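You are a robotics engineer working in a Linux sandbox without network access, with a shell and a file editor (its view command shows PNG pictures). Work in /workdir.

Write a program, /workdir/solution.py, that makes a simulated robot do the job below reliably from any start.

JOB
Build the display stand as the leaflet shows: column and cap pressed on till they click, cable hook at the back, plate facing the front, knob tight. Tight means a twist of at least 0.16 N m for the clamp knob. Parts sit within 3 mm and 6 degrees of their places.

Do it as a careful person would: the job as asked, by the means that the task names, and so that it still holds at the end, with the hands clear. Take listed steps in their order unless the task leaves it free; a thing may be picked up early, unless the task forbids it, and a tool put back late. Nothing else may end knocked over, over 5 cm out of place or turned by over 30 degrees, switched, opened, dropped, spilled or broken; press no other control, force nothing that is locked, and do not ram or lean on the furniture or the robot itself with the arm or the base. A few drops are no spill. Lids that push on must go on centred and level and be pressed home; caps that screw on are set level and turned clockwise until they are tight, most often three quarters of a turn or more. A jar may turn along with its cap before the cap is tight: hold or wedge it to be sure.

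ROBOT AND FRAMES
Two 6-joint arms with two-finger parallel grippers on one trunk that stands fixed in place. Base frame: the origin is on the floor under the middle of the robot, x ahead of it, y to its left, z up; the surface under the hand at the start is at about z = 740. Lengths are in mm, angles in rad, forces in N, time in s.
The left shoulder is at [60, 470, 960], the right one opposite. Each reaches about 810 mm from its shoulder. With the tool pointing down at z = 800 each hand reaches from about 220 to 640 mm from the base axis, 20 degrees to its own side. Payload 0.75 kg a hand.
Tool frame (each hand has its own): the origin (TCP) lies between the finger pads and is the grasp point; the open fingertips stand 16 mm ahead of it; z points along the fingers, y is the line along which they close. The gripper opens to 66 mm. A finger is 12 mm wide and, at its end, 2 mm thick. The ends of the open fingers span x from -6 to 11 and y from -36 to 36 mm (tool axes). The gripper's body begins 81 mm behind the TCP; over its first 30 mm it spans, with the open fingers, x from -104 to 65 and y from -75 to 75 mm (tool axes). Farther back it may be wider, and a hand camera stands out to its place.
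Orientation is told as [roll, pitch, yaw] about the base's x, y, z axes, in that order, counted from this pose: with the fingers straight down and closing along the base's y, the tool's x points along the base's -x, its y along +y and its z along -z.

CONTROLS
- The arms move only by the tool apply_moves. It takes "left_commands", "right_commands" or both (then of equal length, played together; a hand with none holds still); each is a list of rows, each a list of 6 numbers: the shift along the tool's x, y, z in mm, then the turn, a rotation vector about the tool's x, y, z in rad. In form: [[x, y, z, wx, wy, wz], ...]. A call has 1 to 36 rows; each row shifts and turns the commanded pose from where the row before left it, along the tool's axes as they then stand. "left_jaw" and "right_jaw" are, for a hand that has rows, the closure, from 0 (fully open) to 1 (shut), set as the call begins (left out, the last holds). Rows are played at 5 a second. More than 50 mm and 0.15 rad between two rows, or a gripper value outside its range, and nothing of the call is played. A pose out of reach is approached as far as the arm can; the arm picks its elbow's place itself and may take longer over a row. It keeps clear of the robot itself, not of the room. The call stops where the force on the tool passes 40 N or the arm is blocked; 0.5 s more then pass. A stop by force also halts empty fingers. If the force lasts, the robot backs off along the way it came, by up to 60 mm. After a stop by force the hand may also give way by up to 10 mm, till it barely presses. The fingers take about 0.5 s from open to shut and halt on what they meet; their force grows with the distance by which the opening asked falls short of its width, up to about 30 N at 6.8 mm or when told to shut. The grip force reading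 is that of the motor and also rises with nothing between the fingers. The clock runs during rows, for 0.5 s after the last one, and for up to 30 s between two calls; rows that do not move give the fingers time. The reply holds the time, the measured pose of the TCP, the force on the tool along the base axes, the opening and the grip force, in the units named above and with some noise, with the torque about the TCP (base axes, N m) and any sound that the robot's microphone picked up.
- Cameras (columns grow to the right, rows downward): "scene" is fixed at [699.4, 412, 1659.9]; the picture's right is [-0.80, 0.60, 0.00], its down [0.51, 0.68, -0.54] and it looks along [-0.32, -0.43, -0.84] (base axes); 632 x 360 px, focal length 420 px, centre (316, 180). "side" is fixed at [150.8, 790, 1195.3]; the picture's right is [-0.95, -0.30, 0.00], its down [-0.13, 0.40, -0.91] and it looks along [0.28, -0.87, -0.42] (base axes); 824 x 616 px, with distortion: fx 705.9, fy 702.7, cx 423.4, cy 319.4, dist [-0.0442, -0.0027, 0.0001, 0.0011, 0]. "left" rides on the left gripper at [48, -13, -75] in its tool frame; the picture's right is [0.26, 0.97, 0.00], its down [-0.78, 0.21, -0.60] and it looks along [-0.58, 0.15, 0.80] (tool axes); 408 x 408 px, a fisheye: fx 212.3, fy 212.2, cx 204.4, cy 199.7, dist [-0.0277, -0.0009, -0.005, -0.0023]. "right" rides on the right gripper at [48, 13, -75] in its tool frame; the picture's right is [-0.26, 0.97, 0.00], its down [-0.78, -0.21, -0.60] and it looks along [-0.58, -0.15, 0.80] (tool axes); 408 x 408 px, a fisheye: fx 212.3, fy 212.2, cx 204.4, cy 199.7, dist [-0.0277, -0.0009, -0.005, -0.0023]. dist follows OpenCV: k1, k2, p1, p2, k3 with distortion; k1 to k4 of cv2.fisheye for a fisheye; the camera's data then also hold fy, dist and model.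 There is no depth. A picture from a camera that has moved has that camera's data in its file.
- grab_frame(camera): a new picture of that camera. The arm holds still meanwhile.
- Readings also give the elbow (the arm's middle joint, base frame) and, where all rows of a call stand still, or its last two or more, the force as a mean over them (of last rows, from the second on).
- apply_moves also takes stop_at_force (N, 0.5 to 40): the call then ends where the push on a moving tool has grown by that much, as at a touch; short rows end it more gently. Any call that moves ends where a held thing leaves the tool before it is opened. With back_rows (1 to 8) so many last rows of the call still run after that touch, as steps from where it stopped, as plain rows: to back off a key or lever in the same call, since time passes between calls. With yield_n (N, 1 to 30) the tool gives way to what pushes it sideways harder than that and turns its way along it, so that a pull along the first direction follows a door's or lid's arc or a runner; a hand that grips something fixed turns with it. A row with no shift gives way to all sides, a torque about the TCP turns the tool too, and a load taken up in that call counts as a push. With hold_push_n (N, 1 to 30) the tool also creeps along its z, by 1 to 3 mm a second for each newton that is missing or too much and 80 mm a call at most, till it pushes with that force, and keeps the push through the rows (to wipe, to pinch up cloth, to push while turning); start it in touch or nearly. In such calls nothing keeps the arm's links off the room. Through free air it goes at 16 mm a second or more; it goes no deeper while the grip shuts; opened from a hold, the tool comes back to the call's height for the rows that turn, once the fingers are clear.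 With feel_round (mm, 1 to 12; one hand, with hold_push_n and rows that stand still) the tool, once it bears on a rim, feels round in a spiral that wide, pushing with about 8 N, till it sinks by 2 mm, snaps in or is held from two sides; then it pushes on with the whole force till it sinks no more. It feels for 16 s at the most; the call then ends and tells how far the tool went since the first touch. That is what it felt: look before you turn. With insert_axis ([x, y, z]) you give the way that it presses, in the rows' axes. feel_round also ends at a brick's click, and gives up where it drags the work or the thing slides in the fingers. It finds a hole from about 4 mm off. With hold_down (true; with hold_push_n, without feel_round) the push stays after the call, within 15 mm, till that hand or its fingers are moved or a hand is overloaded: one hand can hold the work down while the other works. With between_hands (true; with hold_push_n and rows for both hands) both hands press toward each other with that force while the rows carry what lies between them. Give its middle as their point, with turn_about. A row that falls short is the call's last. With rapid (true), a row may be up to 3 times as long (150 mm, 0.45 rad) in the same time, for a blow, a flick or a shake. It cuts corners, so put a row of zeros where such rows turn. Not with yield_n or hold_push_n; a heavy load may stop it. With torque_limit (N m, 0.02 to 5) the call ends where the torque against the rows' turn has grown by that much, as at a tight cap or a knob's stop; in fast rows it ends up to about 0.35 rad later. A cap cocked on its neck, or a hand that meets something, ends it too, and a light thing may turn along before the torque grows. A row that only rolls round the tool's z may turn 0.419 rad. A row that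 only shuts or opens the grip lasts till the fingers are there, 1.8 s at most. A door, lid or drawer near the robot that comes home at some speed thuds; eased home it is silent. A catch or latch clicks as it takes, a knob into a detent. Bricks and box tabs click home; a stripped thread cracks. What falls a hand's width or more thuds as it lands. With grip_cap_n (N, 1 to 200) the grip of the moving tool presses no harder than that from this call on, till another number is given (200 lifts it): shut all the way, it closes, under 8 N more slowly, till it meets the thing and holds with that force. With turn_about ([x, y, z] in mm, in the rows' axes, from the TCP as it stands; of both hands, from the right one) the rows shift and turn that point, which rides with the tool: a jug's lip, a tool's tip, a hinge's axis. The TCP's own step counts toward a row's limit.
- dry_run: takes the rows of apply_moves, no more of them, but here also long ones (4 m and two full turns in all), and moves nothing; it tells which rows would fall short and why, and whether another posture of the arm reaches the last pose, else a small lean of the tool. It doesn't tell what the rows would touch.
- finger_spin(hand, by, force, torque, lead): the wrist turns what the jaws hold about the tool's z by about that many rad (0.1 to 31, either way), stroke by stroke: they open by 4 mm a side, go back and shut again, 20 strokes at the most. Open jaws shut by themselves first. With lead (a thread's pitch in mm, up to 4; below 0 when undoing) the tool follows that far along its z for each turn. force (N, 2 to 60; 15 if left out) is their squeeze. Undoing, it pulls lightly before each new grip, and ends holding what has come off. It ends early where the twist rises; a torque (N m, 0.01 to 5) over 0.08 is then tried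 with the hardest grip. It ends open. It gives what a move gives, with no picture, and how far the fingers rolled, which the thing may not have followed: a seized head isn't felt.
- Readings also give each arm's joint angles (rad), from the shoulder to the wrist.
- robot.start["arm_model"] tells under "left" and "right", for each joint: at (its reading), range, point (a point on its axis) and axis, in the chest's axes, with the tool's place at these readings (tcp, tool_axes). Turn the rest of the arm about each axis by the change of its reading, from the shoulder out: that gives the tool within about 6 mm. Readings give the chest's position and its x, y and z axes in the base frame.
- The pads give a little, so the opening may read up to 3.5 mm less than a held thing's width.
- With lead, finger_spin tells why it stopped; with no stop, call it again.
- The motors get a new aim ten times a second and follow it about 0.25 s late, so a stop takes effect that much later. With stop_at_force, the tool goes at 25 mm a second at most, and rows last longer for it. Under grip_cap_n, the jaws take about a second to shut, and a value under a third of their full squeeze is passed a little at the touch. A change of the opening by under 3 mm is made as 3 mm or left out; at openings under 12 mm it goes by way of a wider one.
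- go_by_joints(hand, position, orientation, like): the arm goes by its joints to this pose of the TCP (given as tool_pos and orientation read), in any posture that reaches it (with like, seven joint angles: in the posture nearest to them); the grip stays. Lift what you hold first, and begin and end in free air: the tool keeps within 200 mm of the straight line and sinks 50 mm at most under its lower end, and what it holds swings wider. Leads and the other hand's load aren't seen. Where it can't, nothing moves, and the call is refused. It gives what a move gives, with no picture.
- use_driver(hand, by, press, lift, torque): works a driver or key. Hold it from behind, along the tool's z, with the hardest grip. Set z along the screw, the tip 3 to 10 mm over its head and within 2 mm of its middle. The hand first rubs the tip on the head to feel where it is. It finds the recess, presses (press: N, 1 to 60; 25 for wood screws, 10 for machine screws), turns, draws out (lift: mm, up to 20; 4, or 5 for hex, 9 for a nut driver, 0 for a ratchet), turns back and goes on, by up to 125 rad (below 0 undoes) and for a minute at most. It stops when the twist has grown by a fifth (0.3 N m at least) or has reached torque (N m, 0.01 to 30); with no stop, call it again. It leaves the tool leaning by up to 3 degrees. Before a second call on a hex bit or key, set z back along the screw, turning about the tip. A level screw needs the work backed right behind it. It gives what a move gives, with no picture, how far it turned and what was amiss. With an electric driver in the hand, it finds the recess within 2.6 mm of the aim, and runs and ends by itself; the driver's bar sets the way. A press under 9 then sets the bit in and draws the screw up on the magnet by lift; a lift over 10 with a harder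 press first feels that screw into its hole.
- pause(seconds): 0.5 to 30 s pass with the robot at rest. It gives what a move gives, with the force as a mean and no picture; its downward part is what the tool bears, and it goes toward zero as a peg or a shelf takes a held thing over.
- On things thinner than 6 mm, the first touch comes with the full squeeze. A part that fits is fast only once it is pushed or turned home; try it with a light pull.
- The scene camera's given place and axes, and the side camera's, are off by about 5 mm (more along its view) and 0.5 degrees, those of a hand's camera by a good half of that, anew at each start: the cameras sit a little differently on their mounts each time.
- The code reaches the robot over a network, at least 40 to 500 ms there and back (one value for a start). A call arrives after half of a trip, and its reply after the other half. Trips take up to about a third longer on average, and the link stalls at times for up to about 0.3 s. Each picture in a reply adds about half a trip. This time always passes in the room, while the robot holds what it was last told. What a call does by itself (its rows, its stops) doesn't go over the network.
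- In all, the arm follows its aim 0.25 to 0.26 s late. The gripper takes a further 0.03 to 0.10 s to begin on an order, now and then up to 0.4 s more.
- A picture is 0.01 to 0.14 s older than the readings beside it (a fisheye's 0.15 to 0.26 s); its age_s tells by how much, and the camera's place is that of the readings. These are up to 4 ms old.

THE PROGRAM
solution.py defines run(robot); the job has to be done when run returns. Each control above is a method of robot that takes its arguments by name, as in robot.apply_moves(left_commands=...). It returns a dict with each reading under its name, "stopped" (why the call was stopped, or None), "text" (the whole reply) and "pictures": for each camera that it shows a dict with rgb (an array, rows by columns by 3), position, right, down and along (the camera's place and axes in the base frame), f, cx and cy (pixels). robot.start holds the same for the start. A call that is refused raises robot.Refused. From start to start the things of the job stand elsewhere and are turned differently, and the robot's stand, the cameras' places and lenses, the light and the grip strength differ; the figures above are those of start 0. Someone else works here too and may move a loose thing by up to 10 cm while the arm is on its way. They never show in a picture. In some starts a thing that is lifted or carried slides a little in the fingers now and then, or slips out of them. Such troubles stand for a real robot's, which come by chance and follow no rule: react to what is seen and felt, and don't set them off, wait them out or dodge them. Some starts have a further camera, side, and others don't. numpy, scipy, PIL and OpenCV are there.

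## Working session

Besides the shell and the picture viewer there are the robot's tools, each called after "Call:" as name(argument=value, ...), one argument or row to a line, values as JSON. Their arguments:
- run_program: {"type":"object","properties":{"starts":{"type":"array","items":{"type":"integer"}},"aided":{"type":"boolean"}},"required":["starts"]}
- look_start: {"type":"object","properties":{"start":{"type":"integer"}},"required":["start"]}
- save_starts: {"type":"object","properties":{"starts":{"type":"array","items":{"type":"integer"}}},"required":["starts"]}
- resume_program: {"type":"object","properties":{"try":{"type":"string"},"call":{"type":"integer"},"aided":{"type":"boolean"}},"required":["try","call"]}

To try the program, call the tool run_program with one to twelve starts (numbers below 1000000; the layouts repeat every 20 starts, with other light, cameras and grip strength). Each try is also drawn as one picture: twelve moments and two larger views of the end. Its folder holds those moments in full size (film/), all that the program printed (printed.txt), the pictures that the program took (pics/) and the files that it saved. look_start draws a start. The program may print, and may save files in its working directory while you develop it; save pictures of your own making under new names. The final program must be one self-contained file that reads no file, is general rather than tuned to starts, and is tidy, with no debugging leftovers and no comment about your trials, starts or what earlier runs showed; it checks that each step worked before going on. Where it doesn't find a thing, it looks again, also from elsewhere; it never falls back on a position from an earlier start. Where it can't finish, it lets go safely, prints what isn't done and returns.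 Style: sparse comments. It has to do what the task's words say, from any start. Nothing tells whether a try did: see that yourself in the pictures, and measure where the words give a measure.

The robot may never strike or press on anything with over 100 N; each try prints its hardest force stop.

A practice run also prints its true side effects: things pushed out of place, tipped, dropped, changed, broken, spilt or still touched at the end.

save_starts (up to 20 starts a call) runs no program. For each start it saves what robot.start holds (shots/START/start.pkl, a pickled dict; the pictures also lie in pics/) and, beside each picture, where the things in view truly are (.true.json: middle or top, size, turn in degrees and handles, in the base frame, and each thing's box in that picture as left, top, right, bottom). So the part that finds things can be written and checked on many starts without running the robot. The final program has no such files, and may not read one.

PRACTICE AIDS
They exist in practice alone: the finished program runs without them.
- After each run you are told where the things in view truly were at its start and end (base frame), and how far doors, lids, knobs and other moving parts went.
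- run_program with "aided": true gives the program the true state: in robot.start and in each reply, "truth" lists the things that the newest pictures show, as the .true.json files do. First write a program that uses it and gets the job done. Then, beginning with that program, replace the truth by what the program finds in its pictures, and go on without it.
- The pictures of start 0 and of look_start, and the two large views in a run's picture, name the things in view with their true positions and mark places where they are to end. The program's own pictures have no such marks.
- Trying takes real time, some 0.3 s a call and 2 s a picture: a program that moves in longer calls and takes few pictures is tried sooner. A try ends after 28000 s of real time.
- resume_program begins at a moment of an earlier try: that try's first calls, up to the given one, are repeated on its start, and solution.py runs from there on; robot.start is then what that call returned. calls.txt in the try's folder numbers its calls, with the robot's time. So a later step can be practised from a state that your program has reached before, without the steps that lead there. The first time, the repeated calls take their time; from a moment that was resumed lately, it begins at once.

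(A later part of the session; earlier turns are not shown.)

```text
truly, at the end (base frame, mm): display stand foot middle [368.0, -43.0, 776.0], turned -95.0 degrees; column boot middle [423.0, -48.0, 772.0], turned 175.0 degrees; cable clip middle [437.0, -49.0, 789.0], turned -94.0 degrees; height spacer middle [424.0, -48.0, 848.0], turned -4.0 degrees; height spacer middle [423.0, -48.0, 813.0], turned 176.0 degrees; stand arm middle [393.0, -45.0, 905.0], turned -95.0 degrees; swivel washer middle [353.0, -42.0, 902.0], turned -176.0 degrees; mounting plate middle [335.0, -41.0, 916.0], turned -93.0 degrees; stand column middle [423.0, -48.0, 862.0], turned 175.0 degrees; clamp knob middle [351.0, -42.0, 939.0], turned -13.0 degrees; column cap middle [423.0, -48.0, 963.0], turned 84.0 degrees; cream parts board middle [444.0, -40.0, 774.0], turned -90.0 degrees
5.  -0.  -7.] lag [ 5. 14.  8.  3.  2.  3.]
[329]     settle 1.2 in 2 calls [-0.2 0.7 -1.9 -0.2 -0.3 0.0]
[330]     grip 0 -> 30.8
[331]     roll 4.50 to 2.10 twist 0.13 w 30.1 None
[332]     grip 40 -> 40.1
[333]     roll -4.50 to -2.38 twist -0.05 w 40.1 None
[334]         learn r short [-1.  0. -7.  2.  6. -5.] side [-1. -1.  1. -1. -1. -1.] bias [  2. -19. -22.   6.   1.  -8.] lag [ 5. 14.  7.  3.  2.  3.]
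[334]     settle 1.1 in 1 calls [-0.2 0.4 2.0 -0.1 0.0 0.2]
[335]     grip 0 -> 28.6
[336]     roll 4.50 to 2.10 twist 0.09 w 28.6 None
[337]     grip 40 -> 39.6
[338]     roll -4.50 to -2.38 twist -0.03 w 39.6 None
[338]     settle 0.9 in 0 calls [0.8 0.3 0.2 0.1 0.0 1.1]
[339]     grip 0 -> 30.1
[340]    >> stopped in row 15 (right hand): the torque grew by the amount asked; the commanded pose is now the measured one
[340]     roll 4.50 to -0.62 twist -0.14 w 29.5 stopped in row 15 (right hand): the torque grew by the amount asked; the commanded pose is now the measured one
[342]     roll 0.05 to -0.60 twist 0.36 w 29.3 None
[342]     twist_home True -0.60 twist 0.36
[344]     grip 43 -> 43.4
[344]     withdraw right
[345] == knob real 2500 sim 726
[347]         learn r short [-0.  6. 18. -7. -8. 10.] side [-1. -1.  1.  1. -1.  1.] bias [  2. -14.  -6.   2.  -5.  -3.] lag [ 5. 14.  8.  3.  2.  3.]
[348]     refit foot 0.75 moved [-0.3 -0.5 -0.1 0.0 -0.0 0.2]
[348]     seen on post knob 1.00 (70.1,-0.2,65.4 y0.0 t0.3) true[351.0, -42.0, 939.0] y-103 t2 mine[354. -41. 938.]
[349]         learn r short [ 1.  1.  1. -4.  1.  8.] side [-1. -1.  1.  1. -1. -1.] bias [  2. -13.  -5.  -0.  -4.   1.] lag [ 5. 14.  8.  3.  2.  3.]
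[350]     refit foot 0.71 moved [0.1 -0.1 -0.1 -0.0 -0.0 0.1]
[350]     seen on post plate 0.00 (69.7,-0.1,39.2 y8.4 t3.0) true[335.0, -41.0, 916.0] y-183 t3 mine[337. -43. 915.]
[351]         learn r short [-4.  6. -1.  2.  3. -2.] side [-1. -1.  1. -1.  1.  1.] bias [-2. -8. -7.  1. -2. -0.] lag [ 5. 14.  8.  3.  2.  3.]
[352]         learn l short [ -7. -15.   8.  20.  -6. -17.] side [ 1.   1.  -1.  -0.3 -1.   1. ] bias [ 2. -7.  4. -5.  1. -5.] lag [ 6. 12.  6.  3.  2.  3.]
[353]     refit foot 0.85 moved [0.0 -0.0 0.0 -0.0 0.0 -0.1]
[353]     seen on post plate 1.00 (69.9,-0.3,40.1 y1.7 t2.0) true[335.0, -41.0, 916.0] y-183 t3 mine[337. -40. 916.]
The knob is on.
[354]         learn l short [ 2. 14. -6. -1. 12.  4.] side [-1. -1.  1. -1. -1.  1.] bias [ 3.  5. -1. -6.  9. -2.] lag [ 6. 12.  6.  3.  2.  3.]
[354] end real 2580

start 109: the program ran to its end; ended at 787 s after 381 calls; force stops 0; side effects: none; picture: runs/032_start109/film.png
truly, at the start (base frame, mm): display stand foot middle [348.0, -93.0, 776.0], turned 88.0 degrees; column boot middle [357.0, 121.0, 758.0], turned 85.0 degrees; cable clip middle [518.0, -96.0, 755.0], turned -154.0 degrees; height spacer middle [361.0, 305.0, 757.0], turned -126.0 degrees; height spacer middle [395.0, 218.0, 765.0], turned 3.0 degrees; stand arm middle [322.0, -320.0, 787.0], turned 31.0 degrees; swivel washer middle [485.0, -375.0, 758.0], turned -90.0 degrees; mounting plate middle [462.0, -280.0, 799.0], turned -90.0 degrees; stand column middle [490.0, 180.0, 848.0], turned -90.0 degrees; clamp knob middle [405.0, -375.0, 756.0], turned -90.0 degrees; column cap middle [295.0, 80.0, 757.0], turned -90.0 degrees; cream parts board middle [395.0, -90.0, 774.0], turned -90.0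 degrees; orange cloth middle [604.0, 377.0, 766.0], its own corners [[490.0, 419.0, 741.0], [630.0, 393.0, 741.0], [746.0, 299.0, 741.0], [548.0, 418.0, 800.0]], 19% lying open; display stand leaflet middle [666.0, -70.0, 873.0], turned -90.0 degrees
truly, at the end (base frame, mm): display stand foot middle [348.0, -93.0, 776.0], turned 88.0 degrees; column boot middle [293.0, -91.0, 772.0], turned -2.0 degrees; cable clip middle [280.0, -90.0, 789.0], turned 88.0 degrees; height spacer middle [293.0, -91.0, 813.0], turned 88.0 degrees; height spacer middle [293.0, -91.0, 848.0], turned -2.0 degrees; stand arm middle [323.0, -92.0, 905.0], turned 88.0 degrees; swivel washer middle [364.0, -93.0, 902.0], turned -37.0 degrees; mounting plate middle [382.0, -94.0, 916.0], turned 86.0 degrees; stand column middle [293.0, -91.0, 862.0], turned 178.0 degrees; clamp knob middle [365.0, -93.0, 939.0], turned -62.0 degrees; column cap middle [293.0, -91.0, 963.0], turned -92.0 degrees; cream parts board middle [395.0, -90.0, 774.0], turned -90.0 degrees; orange cloth middle [604.0, 377.0, 766.0], its own corners [[490.0, 419.0, 741.0], [630.0, 393.0, 741.0], [746.0, 299.0, 741.0], [548.0, 418.0, 800.0]], 19% lying open
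 w 39.8 None
[354]         learn r short [-0. -0.  0. -1.  3.  4.] side [-0.3 -0.9  1.   1.  -1.  -1. ] bias [-0. -4. -4.  4.  1.  4.] lag [ 5. 13.  8.  4.  2.  4.]
[354]     settle 0.8 in 1 calls [0.2 -0.8 0.0 0.2 0.1 -0.2]
[355]     grip 0 -> 31.0
[356]     roll 4.50 to 2.09 twist 0.1 w 31.0 None
[357]     grip 40 -> 39.8
[358]     roll -4.49 to -2.38 twist -0.05 w 39.8 None
[359]         learn r short [-1.  1. -2.  1.  2.  1.] side [-1.  1.  1.  1. -1. -1.] bias [-1. -3. -4.  4.  1.  4.] lag [ 5. 13.  8.  4.  2.  4.]
[359]     settle 0.2 in 1 calls [-0.2 -0.0 -0.1 -0.0 0.1 -0.1]
[360]     grip 0 -> 30.0
[361]     roll 4.50 to 2.09 twist 0.12 w 28.9 None
[362]     grip 40 -> 39.8
[363]     roll -4.49 to -2.38 twist -0.02 w 39.8 None
[363]     settle 0.9 in 0 calls [0.6 -0.1 -1.4 0.1 0.2 0.9]
[364]     grip 0 -> 29.8
[365]     roll 4.50 to 2.10 twist 0.12 w 29.0 None
[366]     grip 40 -> 40.0
[367]     roll -4.50 to -2.38 twist -0.05 w 40.0 None
[368]         learn r short [ 2. -0.  1. -2.  1. -3.] side [-1.  1.  1.  1. -1. -1.] bias [ 0. -3. -4.  4.  2.  3.] lag [ 5. 13.  8.  4.  2.  4.]
[368]     settle 0.8 in 1 calls [0.7 0.2 -0.1 0.1 -0.0 0.3]
[369]     grip 0 -> 30.7
[370]    >> stopped in row 16 (right hand): the torque grew by the amount asked; the commanded pose is now the measured one
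[370]     roll 4.50 to -0.53 twist -0.25 w 30.7 stopped in row 16 (right hand): the torque grew by the amount asked; the commanded pose is now the measured one
[372]     roll 0.05 to -0.51 twist 0.38 w 30.5 None
[372]     twist_home True -0.51 twist 0.38
[374]     grip 44 -> 44.5
[374]     withdraw right
[375] == knob real 2602 sim 768
[377]         learn r short [ -2. -14.  -5.   0.  -5.  -9.] side [-1. -1.  1.  1. -1. -1.] bias [ -2. -16.  -9.   4.  -2.  -2.] lag [ 5. 13.  8.  4.  2.  4.]
[378]     refit foot 0.83 moved [-0.1 0.3 0.0 -0.0 0.0 -0.0]
[378]     seen on post knob 1.00 (70.2,0.1,65.5 y-0.0 t0.3) true[365.0, -93.0, 939.0] y-152 t2 mine[357. -94. 938.]
[379]         learn r short [ 2.  1. -0. -1. -0. -1.] side [-1. -1.  1.  1. -1. -1.] bias [ -0. -16.  -9.   3.  -3.  -3.] lag [ 5. 13.  8.  4.  2.  4.]
[380]     refit foot 0.86 moved [-0.1 -0.0 -0.1 0.0 -0.0 0.0]
[380]     seen on post plate 1.00 (70.1,0.1,39.1 y-2.3 t1.4) true[382.0, -94.0, 916.0] y-4 t3 mine[374. -95. 916.]
The knob is on.
[381]         learn r short [ 3. 10. -0. -3.  2.  1.] side [-1. -1.  1. -1.  1.  1.] bias [ 3. -7. -9.  1. -1. -2.] lag [ 5. 13.  8.  4.  2.  4.]
[381] end real 2650

start 116: the program ran to its end; ended at 1068 s after 437 calls; force stops 0; side effects: none; picture: runs/032_start116/film.png
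truly, at the start (base frame, mm): display stand foot middle [451.0, -25.0, 776.0], turned 171.0 degrees; column boot middle [535.0, 130.0, 758.0], turned -90.0 degrees; cable clip middle [439.0, 130.0, 755.0], turned -90.0 degrees; height spacer middle [285.0, 261.0, 764.0], turned 54.0 degrees; height spacer middle [396.0, 219.0, 765.0], turned -74.0 degrees; stand arm middle [363.0, -250.0, 787.0], turned 172.0 degrees; swivel washer middle [535.0, -325.0, 758.0], turned -90.0 degrees; mounting plate middle [512.0, -230.0, 799.0], turned -90.0 degrees; stand column middle [540.0, 230.0, 848.0], turned -90.0 degrees; clamp knob middle [471.0, -342.0, 756.0], turned 149.0 degrees; column cap middle [345.0, 130.0, 757.0], turned -90.0 degrees; cream parts board middle [445.0, -40.0, 774.0], turned -90.0 degrees; display stand leaflet middle [715.0, -40.0, 873.0], turned -90.0 degrees
truly, at the end (base frame, mm): display stand foot middle [474.0, 86.0, 776.0], turned -144.0 degrees; column boot middle [507.0, 41.0, 772.0], turned -54.0 degrees; cable clip middle [515.0, 30.0, 789.0], turned -144.0 degrees; height spacer middle [507.0, 42.0, 814.0], turned -144.0 degrees; height spacer middle [506.0, 42.0, 849.0], turned -54.0 degrees; stand arm middle [487.0, 68.0, 905.0], turned -144.0 degrees; swivel washer middle [464.0, 101.0, 900.0], turned -127.0 degrees; mounting plate middle [454.0, 116.0, 914.0], turned -147.0 degrees; stand column middle [506.0, 43.0, 864.0], turned -54.0 degrees; clamp knob middle [471.0, -342.0, 756.0], turned 149.0 degrees; column cap middle [558.0, 21.0, 763.0], turned 126.0 degrees; cream parts board middle [445.0, -40.0, 774.0], turned -90.0 degrees; display stand leaflet middle [715.0, -40.0, 873.0], turned -90.0 degrees
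 4.  -0.] lag [4. 8. 7. 4. 2. 4.]
[419]     anchor True
[420]         learn l short [ 3. 11.  1. -2. -4.  2.] side [ 0.2 -1.   1.   1.  -1.   1. ] bias [-1. -8. -9. -1.  1.  1.] lag [4. 8. 7. 4. 2. 4.]
[421]     anchor True
[422]         learn l short [ 2. -6.  1.  0. -6.  8.] side [ 1.   1.  -1.  -0.2  1.   1. ] bias [  1. -11.  -9.  -1.  -2.   5.] lag [4. 7. 6. 4. 2. 4.]
[423]         learn r short [-15.  -2.  -4.  17.   0. -11.] side [ 1.   1.  -1.   0.3  1.  -1. ] bias [ -4.  13. -22. -14.  22.   4.] lag [ 6. 10.  8.  3.  2.  4.]
[424]     anchor True
[425]         learn r short [ 5. -6.  3.  5. -6. -2.] side [-1.  1.  1. -1. -1.  1.] bias [  0.  13. -20. -11.  18.   3.] lag [ 5. 10.  8.  3.  2.  4.]
[426]     anchor True
[427]         learn r short [-0. -0. -2. -1.  5.  5.] side [ 1. -1.  1.  1.  1. -1.] bias [  0.  12. -21. -11.  21.   5.] lag [ 5. 10.  8.  3.  2.  4.]
[428]     anchor True
[429]         learn r short [ 0.  4. -2.  8.  1. -7.] side [ 1. -1.  1. -1. -1.  1.] bias [  0.  16. -23.  -7.  22.   1.] lag [ 5. 10.  8.  3.  2.  4.]
[430]     anchor True
[430]   find ['cap'] 19 views; missing ['cap']
[430]   find ['cap'] 19 views; missing ['cap']
[430]   find ['cap'] 19 views; missing ['cap']
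[430] == cap real 3041 sim 1038
[430]   seek cap
[430] == cap real 3041 sim 1038
[431]         learn r short [ 3.  2.  1. -6.  1.  6.] side [-1. -1. -1.  1.  1. -1.] bias [  3.  18. -22. -10.  23.   4.] lag [ 5. 10.  8.  3.  2.  4.]
[432]         learn l short [ -4.  -1. -10.   4.   1.  -5.] side [ 1.  1. -1. -1. -1. -1.] bias [ -2. -12. -17.   2.  -1.   2.] lag [4. 7. 7. 4. 2. 4.]
[433]     refit foot 0.78 moved [0.4 -0.1 0.1 0.0 0.1 0.2]
[433]     seen on post cap 0.00 (0.0,0.0,192.2 y0.0 t0.0) true[558.0, 21.0, 763.0] y36 t44 mine[502.  40. 963.]
[434]         learn l short [ 2. -3.  1.  4.  2. -2.] side [-1.  1. -1.  1.  1. -1.] bias [ -0. -15. -17.   4.   0.   1.] lag [4. 7. 7. 4. 2. 4.]
[435]     refit foot 0.85 moved [-0.1 0.2 0.0 -0.1 -0.0 -0.2]
[435]     seen on post cap 0.00 (-0.2,0.1,192.4 y-0.0 t0.3) true[558.0, 21.0, 763.0] y36 t44 mine[501.  39. 964.]
[436]         learn l short [  2. -10.   1.  -6.  -3.   3.] side [ 1.  -1.   0.2 -1.  -0.2  1. ] bias [  2. -23. -17.   0.   0.   3.] lag [4. 8. 7. 4. 2. 4.]
[437]     refit foot 0.82 moved [-0.1 -0.3 -0.0 0.1 0.0 0.2]
[437]     seen on post cap 0.00 (-0.2,0.1,192.4 y-0.0 t0.2) true[558.0, 21.0, 763.0] y36 t44 mine[502.  40. 964.]
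Trouble: the cap is not on its post.
STOPPED: too many troubles

start 117: the program ran to its end; ended at 865 s after 452 calls; force stops 1, the hardest at 40 N; side effects: none; picture: runs/032_start117/film.png
truly, at the start (base frame, mm): display stand foot middle [490.0, -115.0, 776.0], turned -5.0 degrees; column boot middle [569.0, 51.0, 758.0], turned -102.0 degrees; cable clip middle [304.0, -24.0, 755.0], turned -139.0 degrees; height spacer middle [378.0, 177.0, 765.0], turned 92.0 degrees; height spacer middle [309.0, 205.0, 765.0], turned 36.0 degrees; stand arm middle [357.0, -377.0, 787.0], turned -96.0 degrees; swivel washer middle [535.0, -375.0, 758.0], turned -90.0 degrees; mounting plate middle [512.0, -280.0, 799.0], turned -90.0 degrees; stand column middle [550.0, 168.0, 766.0], turned -4.0 degrees; clamp knob middle [455.0, -375.0, 756.0], turned -90.0 degrees; column cap middle [359.0, 105.0, 757.0], turned 75.0 degrees; cream parts board middle [445.0, -90.0, 774.0], turned -90.0 degrees
truly, at the end (base frame, mm): display stand foot middle [427.0, -122.0, 776.0], turned 39.0 degrees; column boot middle [392.0, -79.0, 772.0], turned -141.0 degrees; cable clip middle [383.0, -69.0, 789.0], turned 40.0 degrees; height spacer middle [392.0, -80.0, 848.0], turned 130.0 degrees; height spacer middle [392.0, -79.0, 813.0], turned -50.0 degrees; stand arm middle [411.0, -103.0, 905.0], turned 39.0 degrees; swivel washer middle [436.0, -134.0, 902.0], turned 152.0 degrees; mounting plate middle [448.0, -148.0, 916.0], turned 41.0 degrees; stand column middle [392.0, -80.0, 862.0], turned 129.0 degrees; clamp knob middle [437.0, -136.0, 939.0], turned -62.0 degrees; column cap middle [392.0, -80.0, 963.0], turned 39.0 degrees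; cream parts board middle [445.0, -90.0, 774.0], turned -90.0 degrees
n r short [ 1.  2.  4. -1. -3.  4.] side [-1.  1.  1.  1. -1. -1.] bias [  1. -22. -12.   1.  -1.   1.] lag [ 7. 14. 10.  3.  2.  4.]
[425]     settle 1.3 in 1 calls [0.5 0.1 -2.2 0.2 0.1 -0.1]
[426]     grip 0 -> 30.5
[427]     roll 4.50 to 2.09 twist 0.08 w 30.1 None
[428]     grip 40 -> 40.1
[429]     roll -4.49 to -2.38 twist -0.04 w 40.1 None
[430]         learn r short [-1.  0.  2. -2. -2. -1.] side [-1.  1.  1.  1. -1. -1.] bias [  1. -22. -12.   0.  -1.   1.] lag [ 7. 14. 10.  3.  2.  4.]
[430]     settle 0.8 in 1 calls [-0.4 -0.5 -0.7 0.1 -0.1 0.1]
[431]     grip 0 -> 31.0
[432]     roll 4.50 to 2.09 twist 0.1 w 30.8 None
[433]     grip 40 -> 39.8
[434]     roll -4.49 to -2.38 twist -0.04 w 39.8 None
[435]         learn r short [-1.  1. -2. -1.  0. -2.] side [-1.   1.   1.  -0.1 -1.  -1. ] bias [  0. -22. -12.   0.  -1.   0.] lag [ 7. 14. 10.  3.  2.  4.]
[435]     settle 1.0 in 1 calls [-0.9 -0.4 -0.1 0.0 -0.1 0.1]
[436]     grip 0 -> 29.6
[437]     roll 4.50 to 2.09 twist 0.06 w 28.7 None
[438]     grip 40 -> 39.7
[439]     roll -4.49 to -2.38 twist -0.06 w 39.7 None
[439]     settle 1.3 in 0 calls [-0.0 -0.6 -2.2 0.0 0.2 0.9]
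[440]     grip 0 -> 30.0
[441]    >> stopped in row 13 (right hand): the torque grew by the amount asked; the commanded pose is now the measured one
[441]     roll 4.50 to -0.80 twist -0.17 w 29.8 stopped in row 13 (right hand): the torque grew by the amount asked; the commanded pose is now the measured one
[443]     roll 0.05 to -0.78 twist 0.36 w 29.8 None
[443]     twist_home True -0.78 twist 0.36
[445]     grip 44 -> 43.7
[445]     withdraw right
[446] == knob real 2887 sim 847
[448]         learn r short [ 3.  8.  1. -2. -0.  4.] side [-1. -1.  1.  1. -1.  1.] bias [  3. -15. -11.  -1.  -1.   2.] lag [ 7. 14. 10.  3.  2.  4.]
[449]     refit foot 0.90 moved [-0.2 -0.1 -0.0 -0.0 -0.0 0.0]
[449]     seen on post knob 1.00 (70.2,-0.0,65.4 y0.0 t0.2) true[437.0, -136.0, 939.0] y-152 t2 mine[ 439. -136.  938.]
[450]         learn r short [-4.  2. -4.  2.  2. -5.] side [-1. -1.  1.  1.  1. -1.] bias [  0. -14. -13.  -0.  -0.   0.] lag [ 7. 14. 10.  3.  2.  4.]
[451]     refit foot 0.92 moved [-0.0 -0.1 -0.1 0.0 -0.0 -0.0]
[451]     seen on post plate 1.00 (69.9,0.1,39.2 y2.3 t1.5) true[448.0, -148.0, 916.0] y-49 t3 mine[ 450. -149.  916.]
The knob is on.
[452]         learn r short [ 0. 13. -1.  3. -0. -5.] side [-1. -1.  1. -1.  1.  1.] bias [  0.  -2. -15.   2.  -0.  -2.] lag [ 7. 14. 10.  3.  2.  4.]
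[452] end real 2937

start 114: the program ran to its end; ended at 1277 s after 576 calls; force stops 0; side effects: none; picture: runs/032_start114/film.png
truly, at the start (base frame, mm): display stand foot middle [545.0, -40.0, 776.0], turned -90.0 degrees; column boot middle [630.0, 162.0, 758.0], turned 74.0 degrees; cable clip middle [395.0, 20.0, 755.0], turned 123.0 degrees; height spacer middle [547.0, 239.0, 765.0], turned 77.0 degrees; height spacer middle [449.0, 356.0, 757.0], turned 137.0 degrees; stand arm middle [459.0, -249.0, 787.0], turned -56.0 degrees; swivel washer middle [635.0, -325.0, 758.0], turned -90.0 degrees; mounting plate middle [612.0, -230.0, 799.0], turned -90.0 degrees; stand column middle [677.0, 296.0, 764.0], turned 72.0 degrees; clamp knob middle [555.0, -325.0, 756.0], turned -90.0 degrees; column cap middle [448.0, 160.0, 757.0], turned 167.0 degrees; cream parts board middle [545.0, -40.0, 774.0], turned -90.0 degrees
truly, at the end (base frame, mm): display stand foot middle [477.0, -142.0, 776.0], turned -156.0 degrees; column boot middle [500.0, -191.0, 772.0], turned 114.0 degrees; cable clip middle [505.0, -204.0, 789.0], turned -156.0 degrees; height spacer middle [499.0, -192.0, 848.0], turned 24.0 degrees; height spacer middle [499.0, -192.0, 813.0], turned 114.0 degrees; stand arm middle [487.0, -164.0, 905.0], turned -156.0 degrees; swivel washer middle [471.0, -128.0, 902.0], turned -57.0 degrees; mounting plate middle [464.0, -111.0, 916.0], turned -157.0 degrees; stand column middle [500.0, -192.0, 862.0], turned 114.0 degrees; clamp knob middle [470.0, -126.0, 939.0], turned -53.0 degrees; column cap middle [500.0, -192.0, 963.0], turned 114.0 degrees
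-0.8 0.3 -0.7 0.0 -0.3 0.3]
[554]     grip 16 -> 16.3
[554]     withdraw right
[555] == knob real 3878 sim 1230
[556]         learn r short [ 1.  9. -4. -4.  5. -1.] side [ 1. -1.  1. -1. -1.  1.] bias [  2. -19.  -4.  -3.  -0.   1.] lag [ 5. 15.  5.  3.  2.  4.]
[557]     refit foot 0.84 moved [-0.1 -0.2 -0.0 -0.0 -0.0 0.1]
[557]     seen on post knob 1.00 (70.2,-0.1,65.4 y0.0 t0.3) true[470.0, -126.0, 939.0] y-31 t2 mine[ 470. -125.  938.]
[558]         learn r short [-3. -6.  1.  3. -9. -3.] side [-1.   1.  -1.   1.  -0.2 -1. ] bias [ -1. -24.  -4.  -1.  -0.  -1.] lag [ 5. 14.  5.  3.  2.  4.]
[559]     refit foot 0.87 moved [0.1 -0.1 0.1 -0.0 0.0 -0.0]
[560]         learn r short [-2.  3. -5.  3. -0. -4.] side [-0.5  1.  -1.  -0.   1.  -0.7] bias [ -1. -22.  -7.  -1.  -1.  -1.] lag [ 5. 14.  5.  3.  2.  4.]
[561]     refit foot 0.90 moved [-0.2 -0.2 0.1 -0.0 -0.0 0.0]
[562]         learn r short [-1. -2.  1.  2. -3. -1.] side [-0.9  1.  -1.   0.2  1.  -0.8] bias [ -1. -24.  -6.  -1.  -2.  -1.] lag [ 5. 14.  5.  3.  2.  4.]
[562]     settle 0.7 in 0 calls [-0.2 0.4 1.0 -0.3 -0.1 -0.0]
[563]     grip 0 -> 29.2
[564]    >> stopped in row 17 (right hand): the torque grew by the amount asked; the commanded pose is now the measured one
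[564]     roll 4.50 to -0.38 twist -0.33 w 28.5 stopped in row 17 (right hand): the torque grew by the amount asked; the commanded pose is now the measured one
[566]     roll 0.05 to -0.36 twist 0.1 w 28.5 None
[567]     roll 0.03 to -0.34 twist 0.35 w 28.5 None
[567]     twist_home True -0.34 twist 0.35
[569]     grip 42 -> 42.5
[569]     withdraw right
[570] == knob real 4051 sim 1261
[572]         learn r short [ 0.  5.  2.  3. -1. -1.] side [-1. -1.  1.  1. -1.  1.] bias [ -0. -19.  -4.   1.  -3.  -2.] lag [ 5. 14.  5.  3.  2.  4.]
[573]     refit foot 0.83 moved [0.1 0.1 -0.1 0.0 0.0 -0.1]
[573]     seen on post knob 1.00 (70.3,0.1,65.4 y-0.0 t0.3) true[470.0, -126.0, 939.0] y-143 t2 mine[ 470. -125.  938.]
[574]         learn r short [ 2.  4. -1.  6.  1. -5.] side [ 1. -1.  1. -1. -1.  1.] bias [  2. -15.  -5.   4.  -2.  -5.] lag [ 6. 14.  5.  3.  2.  4.]
[575]     refit foot 0.86 moved [-0.1 -0.1 -0.1 0.0 -0.0 -0.1]
[575]     seen on post plate 1.00 (69.9,0.1,39.3 y-1.8 t1.8) true[464.0, -111.0, 916.0] y-247 t3 mine[ 463. -109.  916.]
The knob is on.
[576]         learn r short [-1. 14. -6. -5.  8.  5.] side [-1. -1.  1. -1.  1.  1.] bias [  1.  -3. -10.   2.   3.  -2.] lag [ 6. 14.  5.  3.  2.  4.]
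[576] end real 4106

start 113: the program ran to its end; ended at 1141 s after 521 calls; force stops 2, the hardest at 44 N; side effects: none; picture: runs/032_start113/film.png
truly, at the start (base frame, mm): display stand foot middle [492.0, -61.0, 776.0], turned 86.0 degrees; column boot middle [640.0, 86.0, 758.0], turned 143.0 degrees; cable clip middle [533.0, 154.0, 755.0], turned -91.0 degrees; height spacer middle [519.0, 283.0, 764.0], turned 110.0 degrees; height spacer middle [446.0, 242.0, 765.0], turned -35.0 degrees; stand arm middle [441.0, -288.0, 787.0], turned 142.0 degrees; swivel washer middle [627.0, -327.0, 758.0], turned -88.0 degrees; mounting plate middle [602.0, -232.0, 799.0], turned -88.0 degrees; stand column middle [616.0, 228.0, 848.0], turned -88.0 degrees; clamp knob middle [547.0, -329.0, 756.0], turned -88.0 degrees; column cap middle [408.0, 123.0, 757.0], turned -170.0 degrees; cream parts board middle [529.0, -44.0, 774.0], turned -88.0 degrees
truly, at the end (base frame, mm): display stand foot middle [437.0, -99.0, 776.0], turned 97.0 degrees; column boot middle [382.0, -105.0, 771.0], turned 97.0 degrees; cable clip middle [369.0, -106.0, 788.0], turned 97.0 degrees; height spacer middle [381.0, -104.0, 848.0], turned -83.0 degrees; height spacer middle [382.0, -104.0, 813.0], turned -173.0 degrees; stand arm middle [410.0, -100.0, 905.0], turned 97.0 degrees; swivel washer middle [451.0, -96.0, 902.0], turned -79.0 degrees; mounting plate middle [468.0, -92.0, 917.0], turned 98.0 degrees; stand column middle [381.0, -104.0, 861.0], turned -173.0 degrees; clamp knob middle [452.0, -94.0, 939.0], turned -32.0 degrees; column cap middle [380.0, -103.0, 962.0], turned 97.0 degrees
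  -1.  -1.  -1. ] bias [ -1. -24. -11.  -0.   1.   2.] lag [ 6. 16. 11.  2.  2.  3.]
[494]         learn r short [-0. -1.  2.  1. -4.  2.] side [ 1. -1.  1. -0. -1.  1.] bias [ -1. -25. -10.  -0.   0.   2.] lag [ 6. 16. 12.  2.  2.  4.]
[494]     settle 0.5 in 2 calls [-0.3 0.5 0.0 0.1 0.2 -0.5]
[495]     grip 0 -> 29.3
[496]     roll 4.50 to 2.09 twist 0.05 w 28.9 None
[497]     grip 40 -> 39.9
[498]     roll -4.49 to -2.38 twist -0.03 w 39.9 None
[498]     settle 1.1 in 0 calls [-0.1 -0.5 -1.9 0.4 0.5 0.9]
[499]     grip 0 -> 30.8
[500]     roll 4.50 to 2.10 twist 0.06 w 30.4 None
[501]     grip 40 -> 40.3
[502]     roll -4.50 to -2.38 twist -0.01 w 40.3 None
[503]         learn r short [-0. -7.  5. -0. -5. -3.] side [-0.6  1.   1.   1.  -1.  -1. ] bias [ -1. -27.  -8.  -0.  -1.   2.] lag [ 6. 15. 12.  2.  3.  4.]
[503]     settle 1.3 in 1 calls [-0.4 -0.1 2.5 -0.3 -0.3 0.1]
[504]     grip 0 -> 30.8
[505]     roll 4.50 to 2.09 twist 0.04 w 30.8 None
[506]     grip 40 -> 40.7
[507]     roll -4.49 to -2.38 twist -0.04 w 40.7 None
[507]     settle 0.6 in 0 calls [-0.1 -0.5 0.7 -0.1 -0.2 1.0]
[508]     grip 0 -> 28.9
[509]    >> stopped in row 14 (right hand): the torque grew by the amount asked; the commanded pose is now the measured one
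[509]     roll 4.50 to -0.71 twist -0.31 w 28.5 stopped in row 14 (right hand): the torque grew by the amount asked; the commanded pose is now the measured one
[511]     roll 0.05 to -0.69 twist 0.23 w 28.5 None
[512]     roll 0.03 to -0.66 twist 0.35 w 28.5 None
[512]     twist_home True -0.66 twist 0.35
[514]     grip 42 -> 42.6
[514]     withdraw right
[515] == knob real 3990 sim 1120
[517]         learn r short [-1.  8. -2.  2.  0. -2.] side [ 1.  -1.   1.  -0.4 -1.   1. ] bias [ -1. -20. -10.  -0.  -0.   0.] lag [ 6. 15. 12.  2.  3.  4.]
[518]     refit foot 0.78 moved [-1.0 0.3 0.0 -0.0 -0.0 -0.1]
[518]     seen on post knob 1.00 (70.2,0.0,65.6 y-0.0 t0.0) true[452.0, -94.0, 939.0] y-122 t2 mine[460. -93. 940.]
[519]         learn r short [ 1.  5. -8.  4. -2. -2.] side [-1.  1. -1.  1.  1. -1.] bias [ -0. -16. -17.   3.  -1.  -0.] lag [ 6. 15. 12.  2.  3.  4.]
[520]     refit foot 0.87 moved [-0.1 -0.1 -0.0 0.0 0.0 0.2]
[520]     seen on post plate 1.00 (69.7,-0.1,40.6 y-1.0 t2.1) true[468.0, -92.0, 917.0] y8 t3 mine[477. -91. 918.]
The knob is on.
[521]         learn r short [-3. 18.  4.  1.  4. -3.] side [-1. -1.  1. -1. -1.  1.] bias [ -3.  -2. -14.   3.   1.  -2.] lag [ 6. 14. 12.  2.  2.  4.]
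[521] end real 4065

start 119: the program ran to its end; ended at 1043 s after 442 calls; force stops 0; side effects: none; picture: runs/032_start119/film.png
truly, at the start (base frame, mm): display stand foot middle [535.0, -99.0, 776.0], turned -88.0 degrees; column boot middle [646.0, 57.0, 758.0], turned -171.0 degrees; cable clip middle [512.0, 49.0, 755.0], turned 81.0 degrees; height spacer middle [538.0, 290.0, 757.0], turned -99.0 degrees; height spacer middle [397.0, 206.0, 765.0], turned 105.0 degrees; stand arm middle [435.0, -320.0, 787.0], turned 177.0 degrees; swivel washer middle [635.0, -380.0, 758.0], turned -88.0 degrees; mounting plate middle [609.0, -286.0, 799.0], turned -88.0 degrees; stand column middle [619.0, 175.0, 848.0], turned -88.0 degrees; clamp knob middle [555.0, -383.0, 756.0], turned -88.0 degrees; column cap middle [428.0, 67.0, 757.0], turned -88.0 degrees; cream parts board middle [535.0, -99.0, 774.0], turned -88.0 degrees
truly, at the end (base frame, mm): display stand foot middle [459.0, -86.0, 776.0], turned -68.0 degrees; column boot middle [510.0, -65.0, 772.0], turned -158.0 degrees; cable clip middle [523.0, -60.0, 789.0], turned -68.0 degrees; height spacer middle [510.0, -65.0, 813.0], turned -68.0 degrees; height spacer middle [510.0, -65.0, 848.0], turned -157.0 degrees; stand arm middle [482.0, -76.0, 905.0], turned -68.0 degrees; swivel washer middle [444.0, -91.0, 902.0], turned -95.0 degrees; mounting plate middle [427.0, -98.0, 916.0], turned -68.0 degrees; stand column middle [510.0, -65.0, 862.0], turned -158.0 degrees; clamp knob middle [443.0, -92.0, 939.0], turned -54.0 degrees; column cap middle [510.0, -65.0, 963.0], turned -68.0 degrees; cream parts board middle [534.0, -99.0, 774.0], turned -88.0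 degrees
  -1.   1.  -1. ] bias [  2. -16. -14.   6.  -0.  -6.] lag [ 6. 13.  5.  3.  2.  4.]
[414]     settle 0.6 in 1 calls [0.4 -0.2 0.9 -0.1 -0.1 -0.1]
[415]     grip 0 -> 30.8
[416]     roll 4.50 to 2.09 twist 0.12 w 30.8 None
[417]     grip 40 -> 39.8
[418]     roll -4.49 to -2.38 twist -0.04 w 39.8 None
[419]         learn r short [ 0. -1.  4. -2.  1. -0.] side [ 0.2 -1.   1.  -1.  -1.  -1. ] bias [  2. -16. -12.   6.  -0.  -6.] lag [ 6. 13.  5.  3.  2.  4.]
[419]     settle 1.1 in 1 calls [0.6 -0.7 -0.8 0.2 0.1 0.0]
[420]     grip 0 -> 29.1
[421]     roll 4.50 to 2.09 twist 0.12 w 28.8 None
[422]     grip 40 -> 39.8
[423]     roll -4.49 to -2.38 twist -0.06 w 39.8 None
[423]     settle 1.4 in 0 calls [-0.8 -0.0 -2.4 -0.1 -0.2 1.0]
[424]     grip 0 -> 29.7
[425]     roll 4.50 to 2.10 twist 0.11 w 28.8 None
[426]     grip 40 -> 39.9
[427]     roll -4.50 to -2.38 twist -0.02 w 39.9 None
[428]         learn r short [-0.  0. -0. -1.  6. -5.] side [-0.2 -1.   1.  -1.  -1.  -1. ] bias [  2. -16. -13.   6.   1.  -7.] lag [ 6. 13.  5.  3.  2.  4.]
[428]     settle 1.2 in 1 calls [0.7 -0.9 -0.1 0.3 0.2 0.3]
[429]     grip 0 -> 30.7
[430]    >> stopped in row 14 (right hand): the torque grew by the amount asked; the commanded pose is now the measured one
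[430]     roll 4.50 to -0.69 twist -0.09 w 30.8 stopped in row 14 (right hand): the torque grew by the amount asked; the commanded pose is now the measured one
[432]     roll 0.05 to -0.67 twist 0.16 w 30.8 None
[433]     roll 0.03 to -0.65 twist 0.49 w 30.8 None
[433]     twist_home True -0.65 twist 0.49
[435]     grip 45 -> 44.8
[435]     withdraw right
[436] == knob real 3765 sim 1023
[438]         learn r short [-2. -1.  2. -9. -1.  9.] side [ 1. -1.  1. -1. -1.  1.] bias [  1. -17. -11.   1.   0.  -1.] lag [ 6. 13.  5.  3.  2.  4.]
[439]     refit foot 0.77 moved [0.0 0.0 -0.2 0.0 -0.1 -0.2]
[439]     seen on post knob 1.00 (70.0,-0.1,65.4 y-0.0 t0.6) true[443.0, -92.0, 939.0] y-144 t2 mine[443. -95. 939.]
[440]         learn r short [-3. -4. -2. -2. -3.  3.] side [ 1.  1. -1. -1.  1.  1.] bias [ -2. -20. -12.  -0.  -1.   0.] lag [ 6. 13.  5.  3.  2.  4.]
[441]     refit foot 0.79 moved [0.1 -0.1 -0.0 -0.0 -0.0 0.1]
[441]     seen on post plate 1.00 (69.9,-0.2,40.3 y0.8 t2.1) true[427.0, -98.0, 916.0] y-158 t3 mine[ 427. -102.  917.]
The knob is on.
[442]         learn r short [ 4. 13.  9.  1. -0. -1.] side [-1. -1.  1.  1.  1. -1.] bias [ 2. -9. -5.  0. -1. -0.] lag [ 6. 12.  5.  3.  2.  4.]
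[442] end real 3824
```

```bash
cd /workdir; grep -n -E "^Trouble|thud|pop|stopped in row.*force" runs/032_start*/printed.txt | cut -c1-200; grep -v -E " learn |anchor" runs/032_start116/printed.txt | cut -c1-190 | sed -n 1,110p
```

```text
runs/032_start100/printed.txt:158:[106]    >> heard: thud
runs/032_start100/printed.txt:160:Trouble: the spacer slipped out of the fingers.
runs/032_start100/printed.txt:173:Trouble: the spacer is not on its post.
runs/032_start100/printed.txt:237:Trouble: the spacer is not on its post.
runs/032_start100/printed.txt:302:Trouble: the spacer is not on its post.
runs/032_start100/printed.txt:420:Trouble: the arm is not where it was.
runs/032_start101/printed.txt:134:Trouble: the boot has shifted in the fingers.
runs/032_start103/printed.txt:369:Trouble: no free way for the right arm.
runs/032_start109/printed.txt:351:Trouble: the cap is not where it was.
runs/032_start109/printed.txt:403:Trouble: the cap has shifted in the fingers.
runs/032_start113/printed.txt:185:[134]    >> heard: thud
runs/032_start113/printed.txt:436:Trouble: the arm has shifted in the fingers.
runs/032_start113/printed.txt:458:[318]    >> stopped in row 2 (right hand): the force on the tool passed its limit at 40 N (the readings are from after the stop); the commanded pose is now the measur
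runs/032_start113/printed.txt:460:[319]    >> stopped in row 3 (right hand): the force on the tool passed its limit at 44 N (the readings are from after the stop); the commanded pose is now the measur
runs/032_start113/printed.txt:604:Trouble: the cap has shifted in the fingers.
runs/032_start113/printed.txt:612:Trouble: the cap has shifted in the fingers.
runs/032_start114/printed.txt:446:Trouble: no free way for the right arm.
runs/032_start116/printed.txt:147:Trouble: the boot has shifted in the fingers.
runs/032_start116/printed.txt:216:[154]    >> heard: thud
runs/032_start116/printed.txt:413:Trouble: the cap has shifted.
runs/032_start116/printed.txt:421:Trouble: the cap has shifted.
runs/032_start116/printed.txt:441:Trouble: the cap has shifted in the fingers.
runs/032_start116/printed.txt:449:Trouble: the cap has shifted in the fingers.
runs/032_start116/printed.txt:470:Trouble: the cap did not go in straight.
runs/032_start116/printed.txt:475:[331]    >> heard: pop, thud
runs/032_start116/printed.txt:477:Trouble: the cap slipped out of the fingers.
runs/032_start116/printed.txt:478:[334]    >> heard: thud
runs/032_start116/printed.txt:504:Trouble: the foot is not where it was.
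runs/032_start116/printed.txt:546:Trouble: the cap is not on its post.
runs/032_start116/printed.txt:609:Trouble: the cap is not on its post.
runs/032_start117/printed.txt:156:[115]    >> heard: thud
runs/032_start117/printed.txt:276:Trouble: the spacer slipped out of the fingers.
runs/032_start117/printed.txt:372:[273]    >> stopped in row 2 (right hand): the force on the tool passed its limit at 40 N (the readings are from after the stop); the commanded pose is now the measur
runs/032_start119/printed.txt:397:Trouble: the washer has shifted in the fingers.
runs/032_start119/printed.txt:417:Trouble: the washer has shifted in the fingers.
[26]   find ['foot'] 12 views; missing []
[26]   find ['boot', 'clip', 'arm', 'plate', 'cap', 'knob'] 12 views; missing []
[26]   find ['column', 'spacer', 'spacer', 'washer'] 12 views; missing []
[26]     board (440.6,-42.0,748.1 y179.7 t0.0) true[445.0, -40.0, 774.0] y-180 t0 mine[441. -42. 774.]
[26]     foot (437.3,-81.4,748.1 y80.5 t0.0) true[451.0, -25.0, 776.0] y81 t0 mine[446. -27. 776.]
[26]     cap (341.1,129.0,748.0 y-179.8 t0.0) true[345.0, 130.0, 757.0] y-180 t0 mine[341. 129. 757.]
[26]     knob (465.0,-344.9,748.0 y-161.9 t0.0) true[471.0, -342.0, 756.0] y59 t0 mine[ 465. -345.  756.]
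[26]     boot (531.4,127.7,747.9 y179.7 t0.0) true[535.0, 130.0, 758.0] y-180 t0 mine[531. 128. 758.]
[26]     clip (421.1,128.5,747.9 y179.4 t0.0) true[439.0, 130.0, 755.0] y-180 t0 mine[435. 128. 755.]
[26]     arm (353.2,-281.1,748.0 y81.9 t0.1) true[363.0, -250.0, 787.0] y82 t0 mine[ 357. -252.  787.]
[26]     plate (525.1,-232.9,786.4 y179.7 t3.1) true[512.0, -230.0, 799.0] y-180 t3 mine[ 506. -233.  798.]
[26]     spacer (284.8,260.3,745.9 y-126.2 t11.4) true[285.0, 261.0, 764.0] y-36 t12 mine[281. 260. 763.]
[26]     spacer (392.6,217.6,747.9 y-164.2 t0.0) true[396.0, 219.0, 765.0] y-164 t0 mine[393. 218. 765.]
[26]     washer (529.3,-328.5,754.5 y-164.2 t4.5) true[535.0, -325.0, 758.0] y-180 t0 mine[ 529. -328.  757.]
[26]     column (536.8,228.0,748.0 y179.2 t0.0) true[540.0, 230.0, 848.0] y-180 t0 mine[537. 228. 848.]
[26] == column real 230 sim 58
[26]   drag (437.3,-81.4,748.1 y80.5 t0.0) (361.6,-107.2,748.1 y54.4 t0.0)
[26]   reach right foot at (437.3,-81.4,748.1 y80.5 t0.0) tilt 0 q [ 0.81  0.87  1.1   0.    1.13 -0.61] true[451.0, -25.0, 776.0] y81 t0 mine[446. -27. 776.]
[28]     refit foot 0.84 moved [0.0 0.2 -0.0 -0.0 -0.0 0.0]
[30]     refit foot 0.83 moved [0.3 0.2 0.0 -0.0 0.0 -0.0]
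[31]     settle 2.0 in 1 calls [0.2 -0.9 3.5 0.5 0.7 -0.3]
[32]     settle 1.7 in 0 calls [1.2 0.8 -1.6 -0.1 0.3 -0.2]
[33]     grip 0 -> 29.0
[34]     exert 4 d [5.4 1.4 1.8] F [13.1, 8.0, 2.7]
[35]     exert 5 d [5.1 1.6 2. ] F [12.6, 8.6, 0.6]
[36]     exert 6 d [5.1 2.4 1.7] F [14.7, 10.8, 0.6]
[37]     exert 7 d [3.5 2.8 1.8] F [14.6, 10.1, -0.1]
[38]     exert 7 d [2.2 2.4 1.6] F [14.2, 11.1, 0.2]
[39]     exert 8 d [1.7 2.5 1.7] F [12.3, 9.4, 1.5]
[40]     exert 8 d [0.9 1.9 1.5] F [11.9, 9.5, 1.7]
[41]     exert 8 d [1.9 1.7 1.5] F [11.7, 9.3, 1.5]
[42]     exert 8 d [3.8 1.5 1.6] F [13.7, 10.2, 0.1]
[43]     exert 8 d [3.1 1.3 1.6] F [11.0, 6.2, -0.1]
[46]     grip 43 -> 43.0
[46]     withdraw right
[48]     refit foot 0.78 moved [2.2 0.1 0.0 -0.0 0.0 0.1]
[48]   dragged (365.9,-104.0,748.0 y54.9 t0.0) true[402.0, -57.0, 776.0] y55 t0 mine[398. -59. 776.]
[48] == column real 436 sim 123
[48] == column real 439 sim 123
[48]   reach left column at (536.8,227.7,748.1 y179.2 t0.0) tilt 30 q [ 0.55  0.46  1.66 -0.43  0.6   0.87] true[540.0, 230.0, 848.0] y-180 t0 mine[537. 228. 848.]
[51]     refit column 0.70 moved [0.2 0.0 -0.1 -0.0 -0.0 0.1]
[53]     refit column 0.82 moved [0.1 -0.2 0.0 -0.0 0.0 0.3]
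[53]     settle 2.3 in 0 calls [2.5 -1.0 1.0 0.2 0.5 0.2]
[54]     settle 0.8 in 0 calls [0.6 -0.2 -0.5 0.1 0.2 -0.2]
[55]     grip 0 -> 35.6
[57]     refit column 0.82 moved [-1.4 -0.7 0.7 -0.3 0.4 0.1]
[57]   picked width 35.6 off [-0.3 -0.0 0.0 -0.3 -0.3 0.0]
[57] == column real 488 sim 148
[57]   install column left low 0 entry 42 tilt 30
[59]     refit column 0.81 moved [0.1 0.0 0.1 0.0 -0.1 0.1]
[59]     refit foot 0.83 moved [-0.0 0.0 -0.0 0.0 -0.0 -0.0]
[59]      on seat [1.0 -1.0 57.3 -0.6 -0.1 0.2]
[62]     settle 2.8 in 3 calls [0.6 1.5 1.7 -0.6 -0.1 -0.1]
[63]     refit column 0.81 moved [0.0 0.0 0.0 0.0 -0.0 0.0]
[63]     refit foot 0.84 moved [-0.0 -0.1 -0.0 0.0 -0.0 0.0]
[63]      on seat [-0.2 -2.5 48.1 -0.4 0.1 0.4]
[66]     settle 1.7 in 3 calls [0.2 -0.9 1.9 -0.0 -0.2 0.1]
[68]     refit column 0.81 moved [0.4 0.1 0.0 0.0 -0.2 0.0]
[68]      on seat [-0.2 0.1 29.0 -0.1 -0.1 -0.2]
[70]     exert 10 d [ 0.  -0.5  0.8] F [-0.4, 2.4, 12.2]
[71]     exert 15 d [ 0.3 -1.   0.6] F [-1.3, 0.3, 18.3]
[72]    >> heard: snap
[72]     exert 19 d [-0.1 -1.  -0.3] F [0.2, -1.2, 25.6]
[75]     grip 50 -> 49.6
[75]     withdraw left
[76] == column real 629 sim 184
The column is on.
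[76] == boot real 629 sim 184
[76]   reach left boot at (531.2,127.6,748.0 y179.7 t0.0) tilt 37 q [ 0.76  0.8   1.48 -0.89  0.53  1.5 ] true[535.0, 130.0, 758.0] y-180 t0 mine[531. 128. 758.]
[78]     refit boot 0.75 moved [0.2 -0.0 -0.0 0.0 0.0 0.1]
[80]     refit boot 0.67 moved [-0.1 -0.1 -0.1 -0.0 -0.0 0.2]
[82]     settle 0.6 in 2 calls [0.5 0.1 1.1 0.0 0.1 0.3]
[84]     settle 1.5 in 1 calls [-0.2 -1.4 0.3 0.3 -0.1 0.0]
[85]     grip 0 -> 53.8
[87]     refit boot 0.60 moved [-0.4 -0.1 -0.0 -0.0 -0.6 -0.1]
[87]   picked width 53.8 off [-0.6 0.0 0.2 0.1 0.5 0.1]
[87] == boot real 685 sim 204
[87]   install boot left low 78 entry 200 tilt 38
[89]     refit boot 0.66 moved [0.2 0.0 0.0 0.1 -0.3 -0.1]
[89]     refit foot 0.85 moved [-0.1 0.1 -0.0 -0.0 -0.0 -0.0]
[89]      on seat [2.5 -1.0 211.3 -1.0 -0.9 0.2]
[92]     settle 1.9 in 3 calls [-1.1 0.4 1.4 -0.1 -0.3 0.0]
[95]     refit boot 0.63 moved [0.4 -0.1 -0.4 0.0 -8.3 -0.2]
[95]     refit foot 0.83 moved [-0.1 0.0 0.0 -0.0 0.0 -0.0]
[95]      on seat [0.9 -0.6 214.2 0.6 -7.4 0.0]
[98]     settle 2.5 in 3 calls [-1.6 2.1 -0.2 -0.5 -0.0 -0.1]
[100]     refit boot 0.76 moved [-0.0 0.0 1.4 0.2 -9.8 -0.1]
[100]      on seat [-0.5 0.6 196.4 0.0 -9.3 -0.2]
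[102]     refit boot 0.83 moved [-0.0 0.0 0.0 -0.0 -0.1 -0.0]
[102]     refit foot 0.84 moved [0.1 -0.1 0.0 0.0 0.0 0.0]
[102]      on seat [-1.8 0.7 216.2 0.1 -9.2 -0.2]
Trouble: the boot has shifted in the fingers.
[103]     withdraw left
[105]     refit boot 0.85 moved [-0.1 0.0 -0.0 0.0 -0.0 -0.0]
[105] == boot real 829 sim 238
[105]   install boot left low 0 entry 200 tilt 57
[107]     refit boot 0.87 moved [-0.2 -0.0 -0.1 0.0 -0.1 0.1]
[107]     refit foot 0.81 moved [-0.0 0.0 0.0 0.0 0.0 -0.1]
[107]      on seat [1.3 2.0 216.4 0.1 -0.2 -0.0]
[110]     settle 1.1 in 3 calls [-1.4 0.6 -0.2 -0.1 -0.1 0.0]
[112]     refit boot 0.81 moved [0.0 0.0 -0.0 0.0 0.1 -0.0]
[112]      on seat [0.2 -0.6 189.4 -0.2 0.1 -0.5]
[115]     grip 66 -> 66.0
[115]     withdraw left
[116] == boot real 923 sim 265
[118]     refit foot 0.90 moved [-0.1 -0.8 0.0 0.1 -0.0 0.1]
[118]     seen on post boot 1.00 (-0.1,-0.0,-0.0 y0.1 t0.0) true[371.0, -103.0, 772.0] y-215 t0 mine[ 366. -105.  772.]
The boot is on.
[118] == clip real 933 sim 269
[118]   reach left clip at (420.8,128.4,747.9 y179.6 t0.0) tilt 0 q [0.74 0.75 1.42 0.04 0.95 0.73] true[439.0, 130.0, 755.0] y-180 t0 mine[435. 128. 755.]
```

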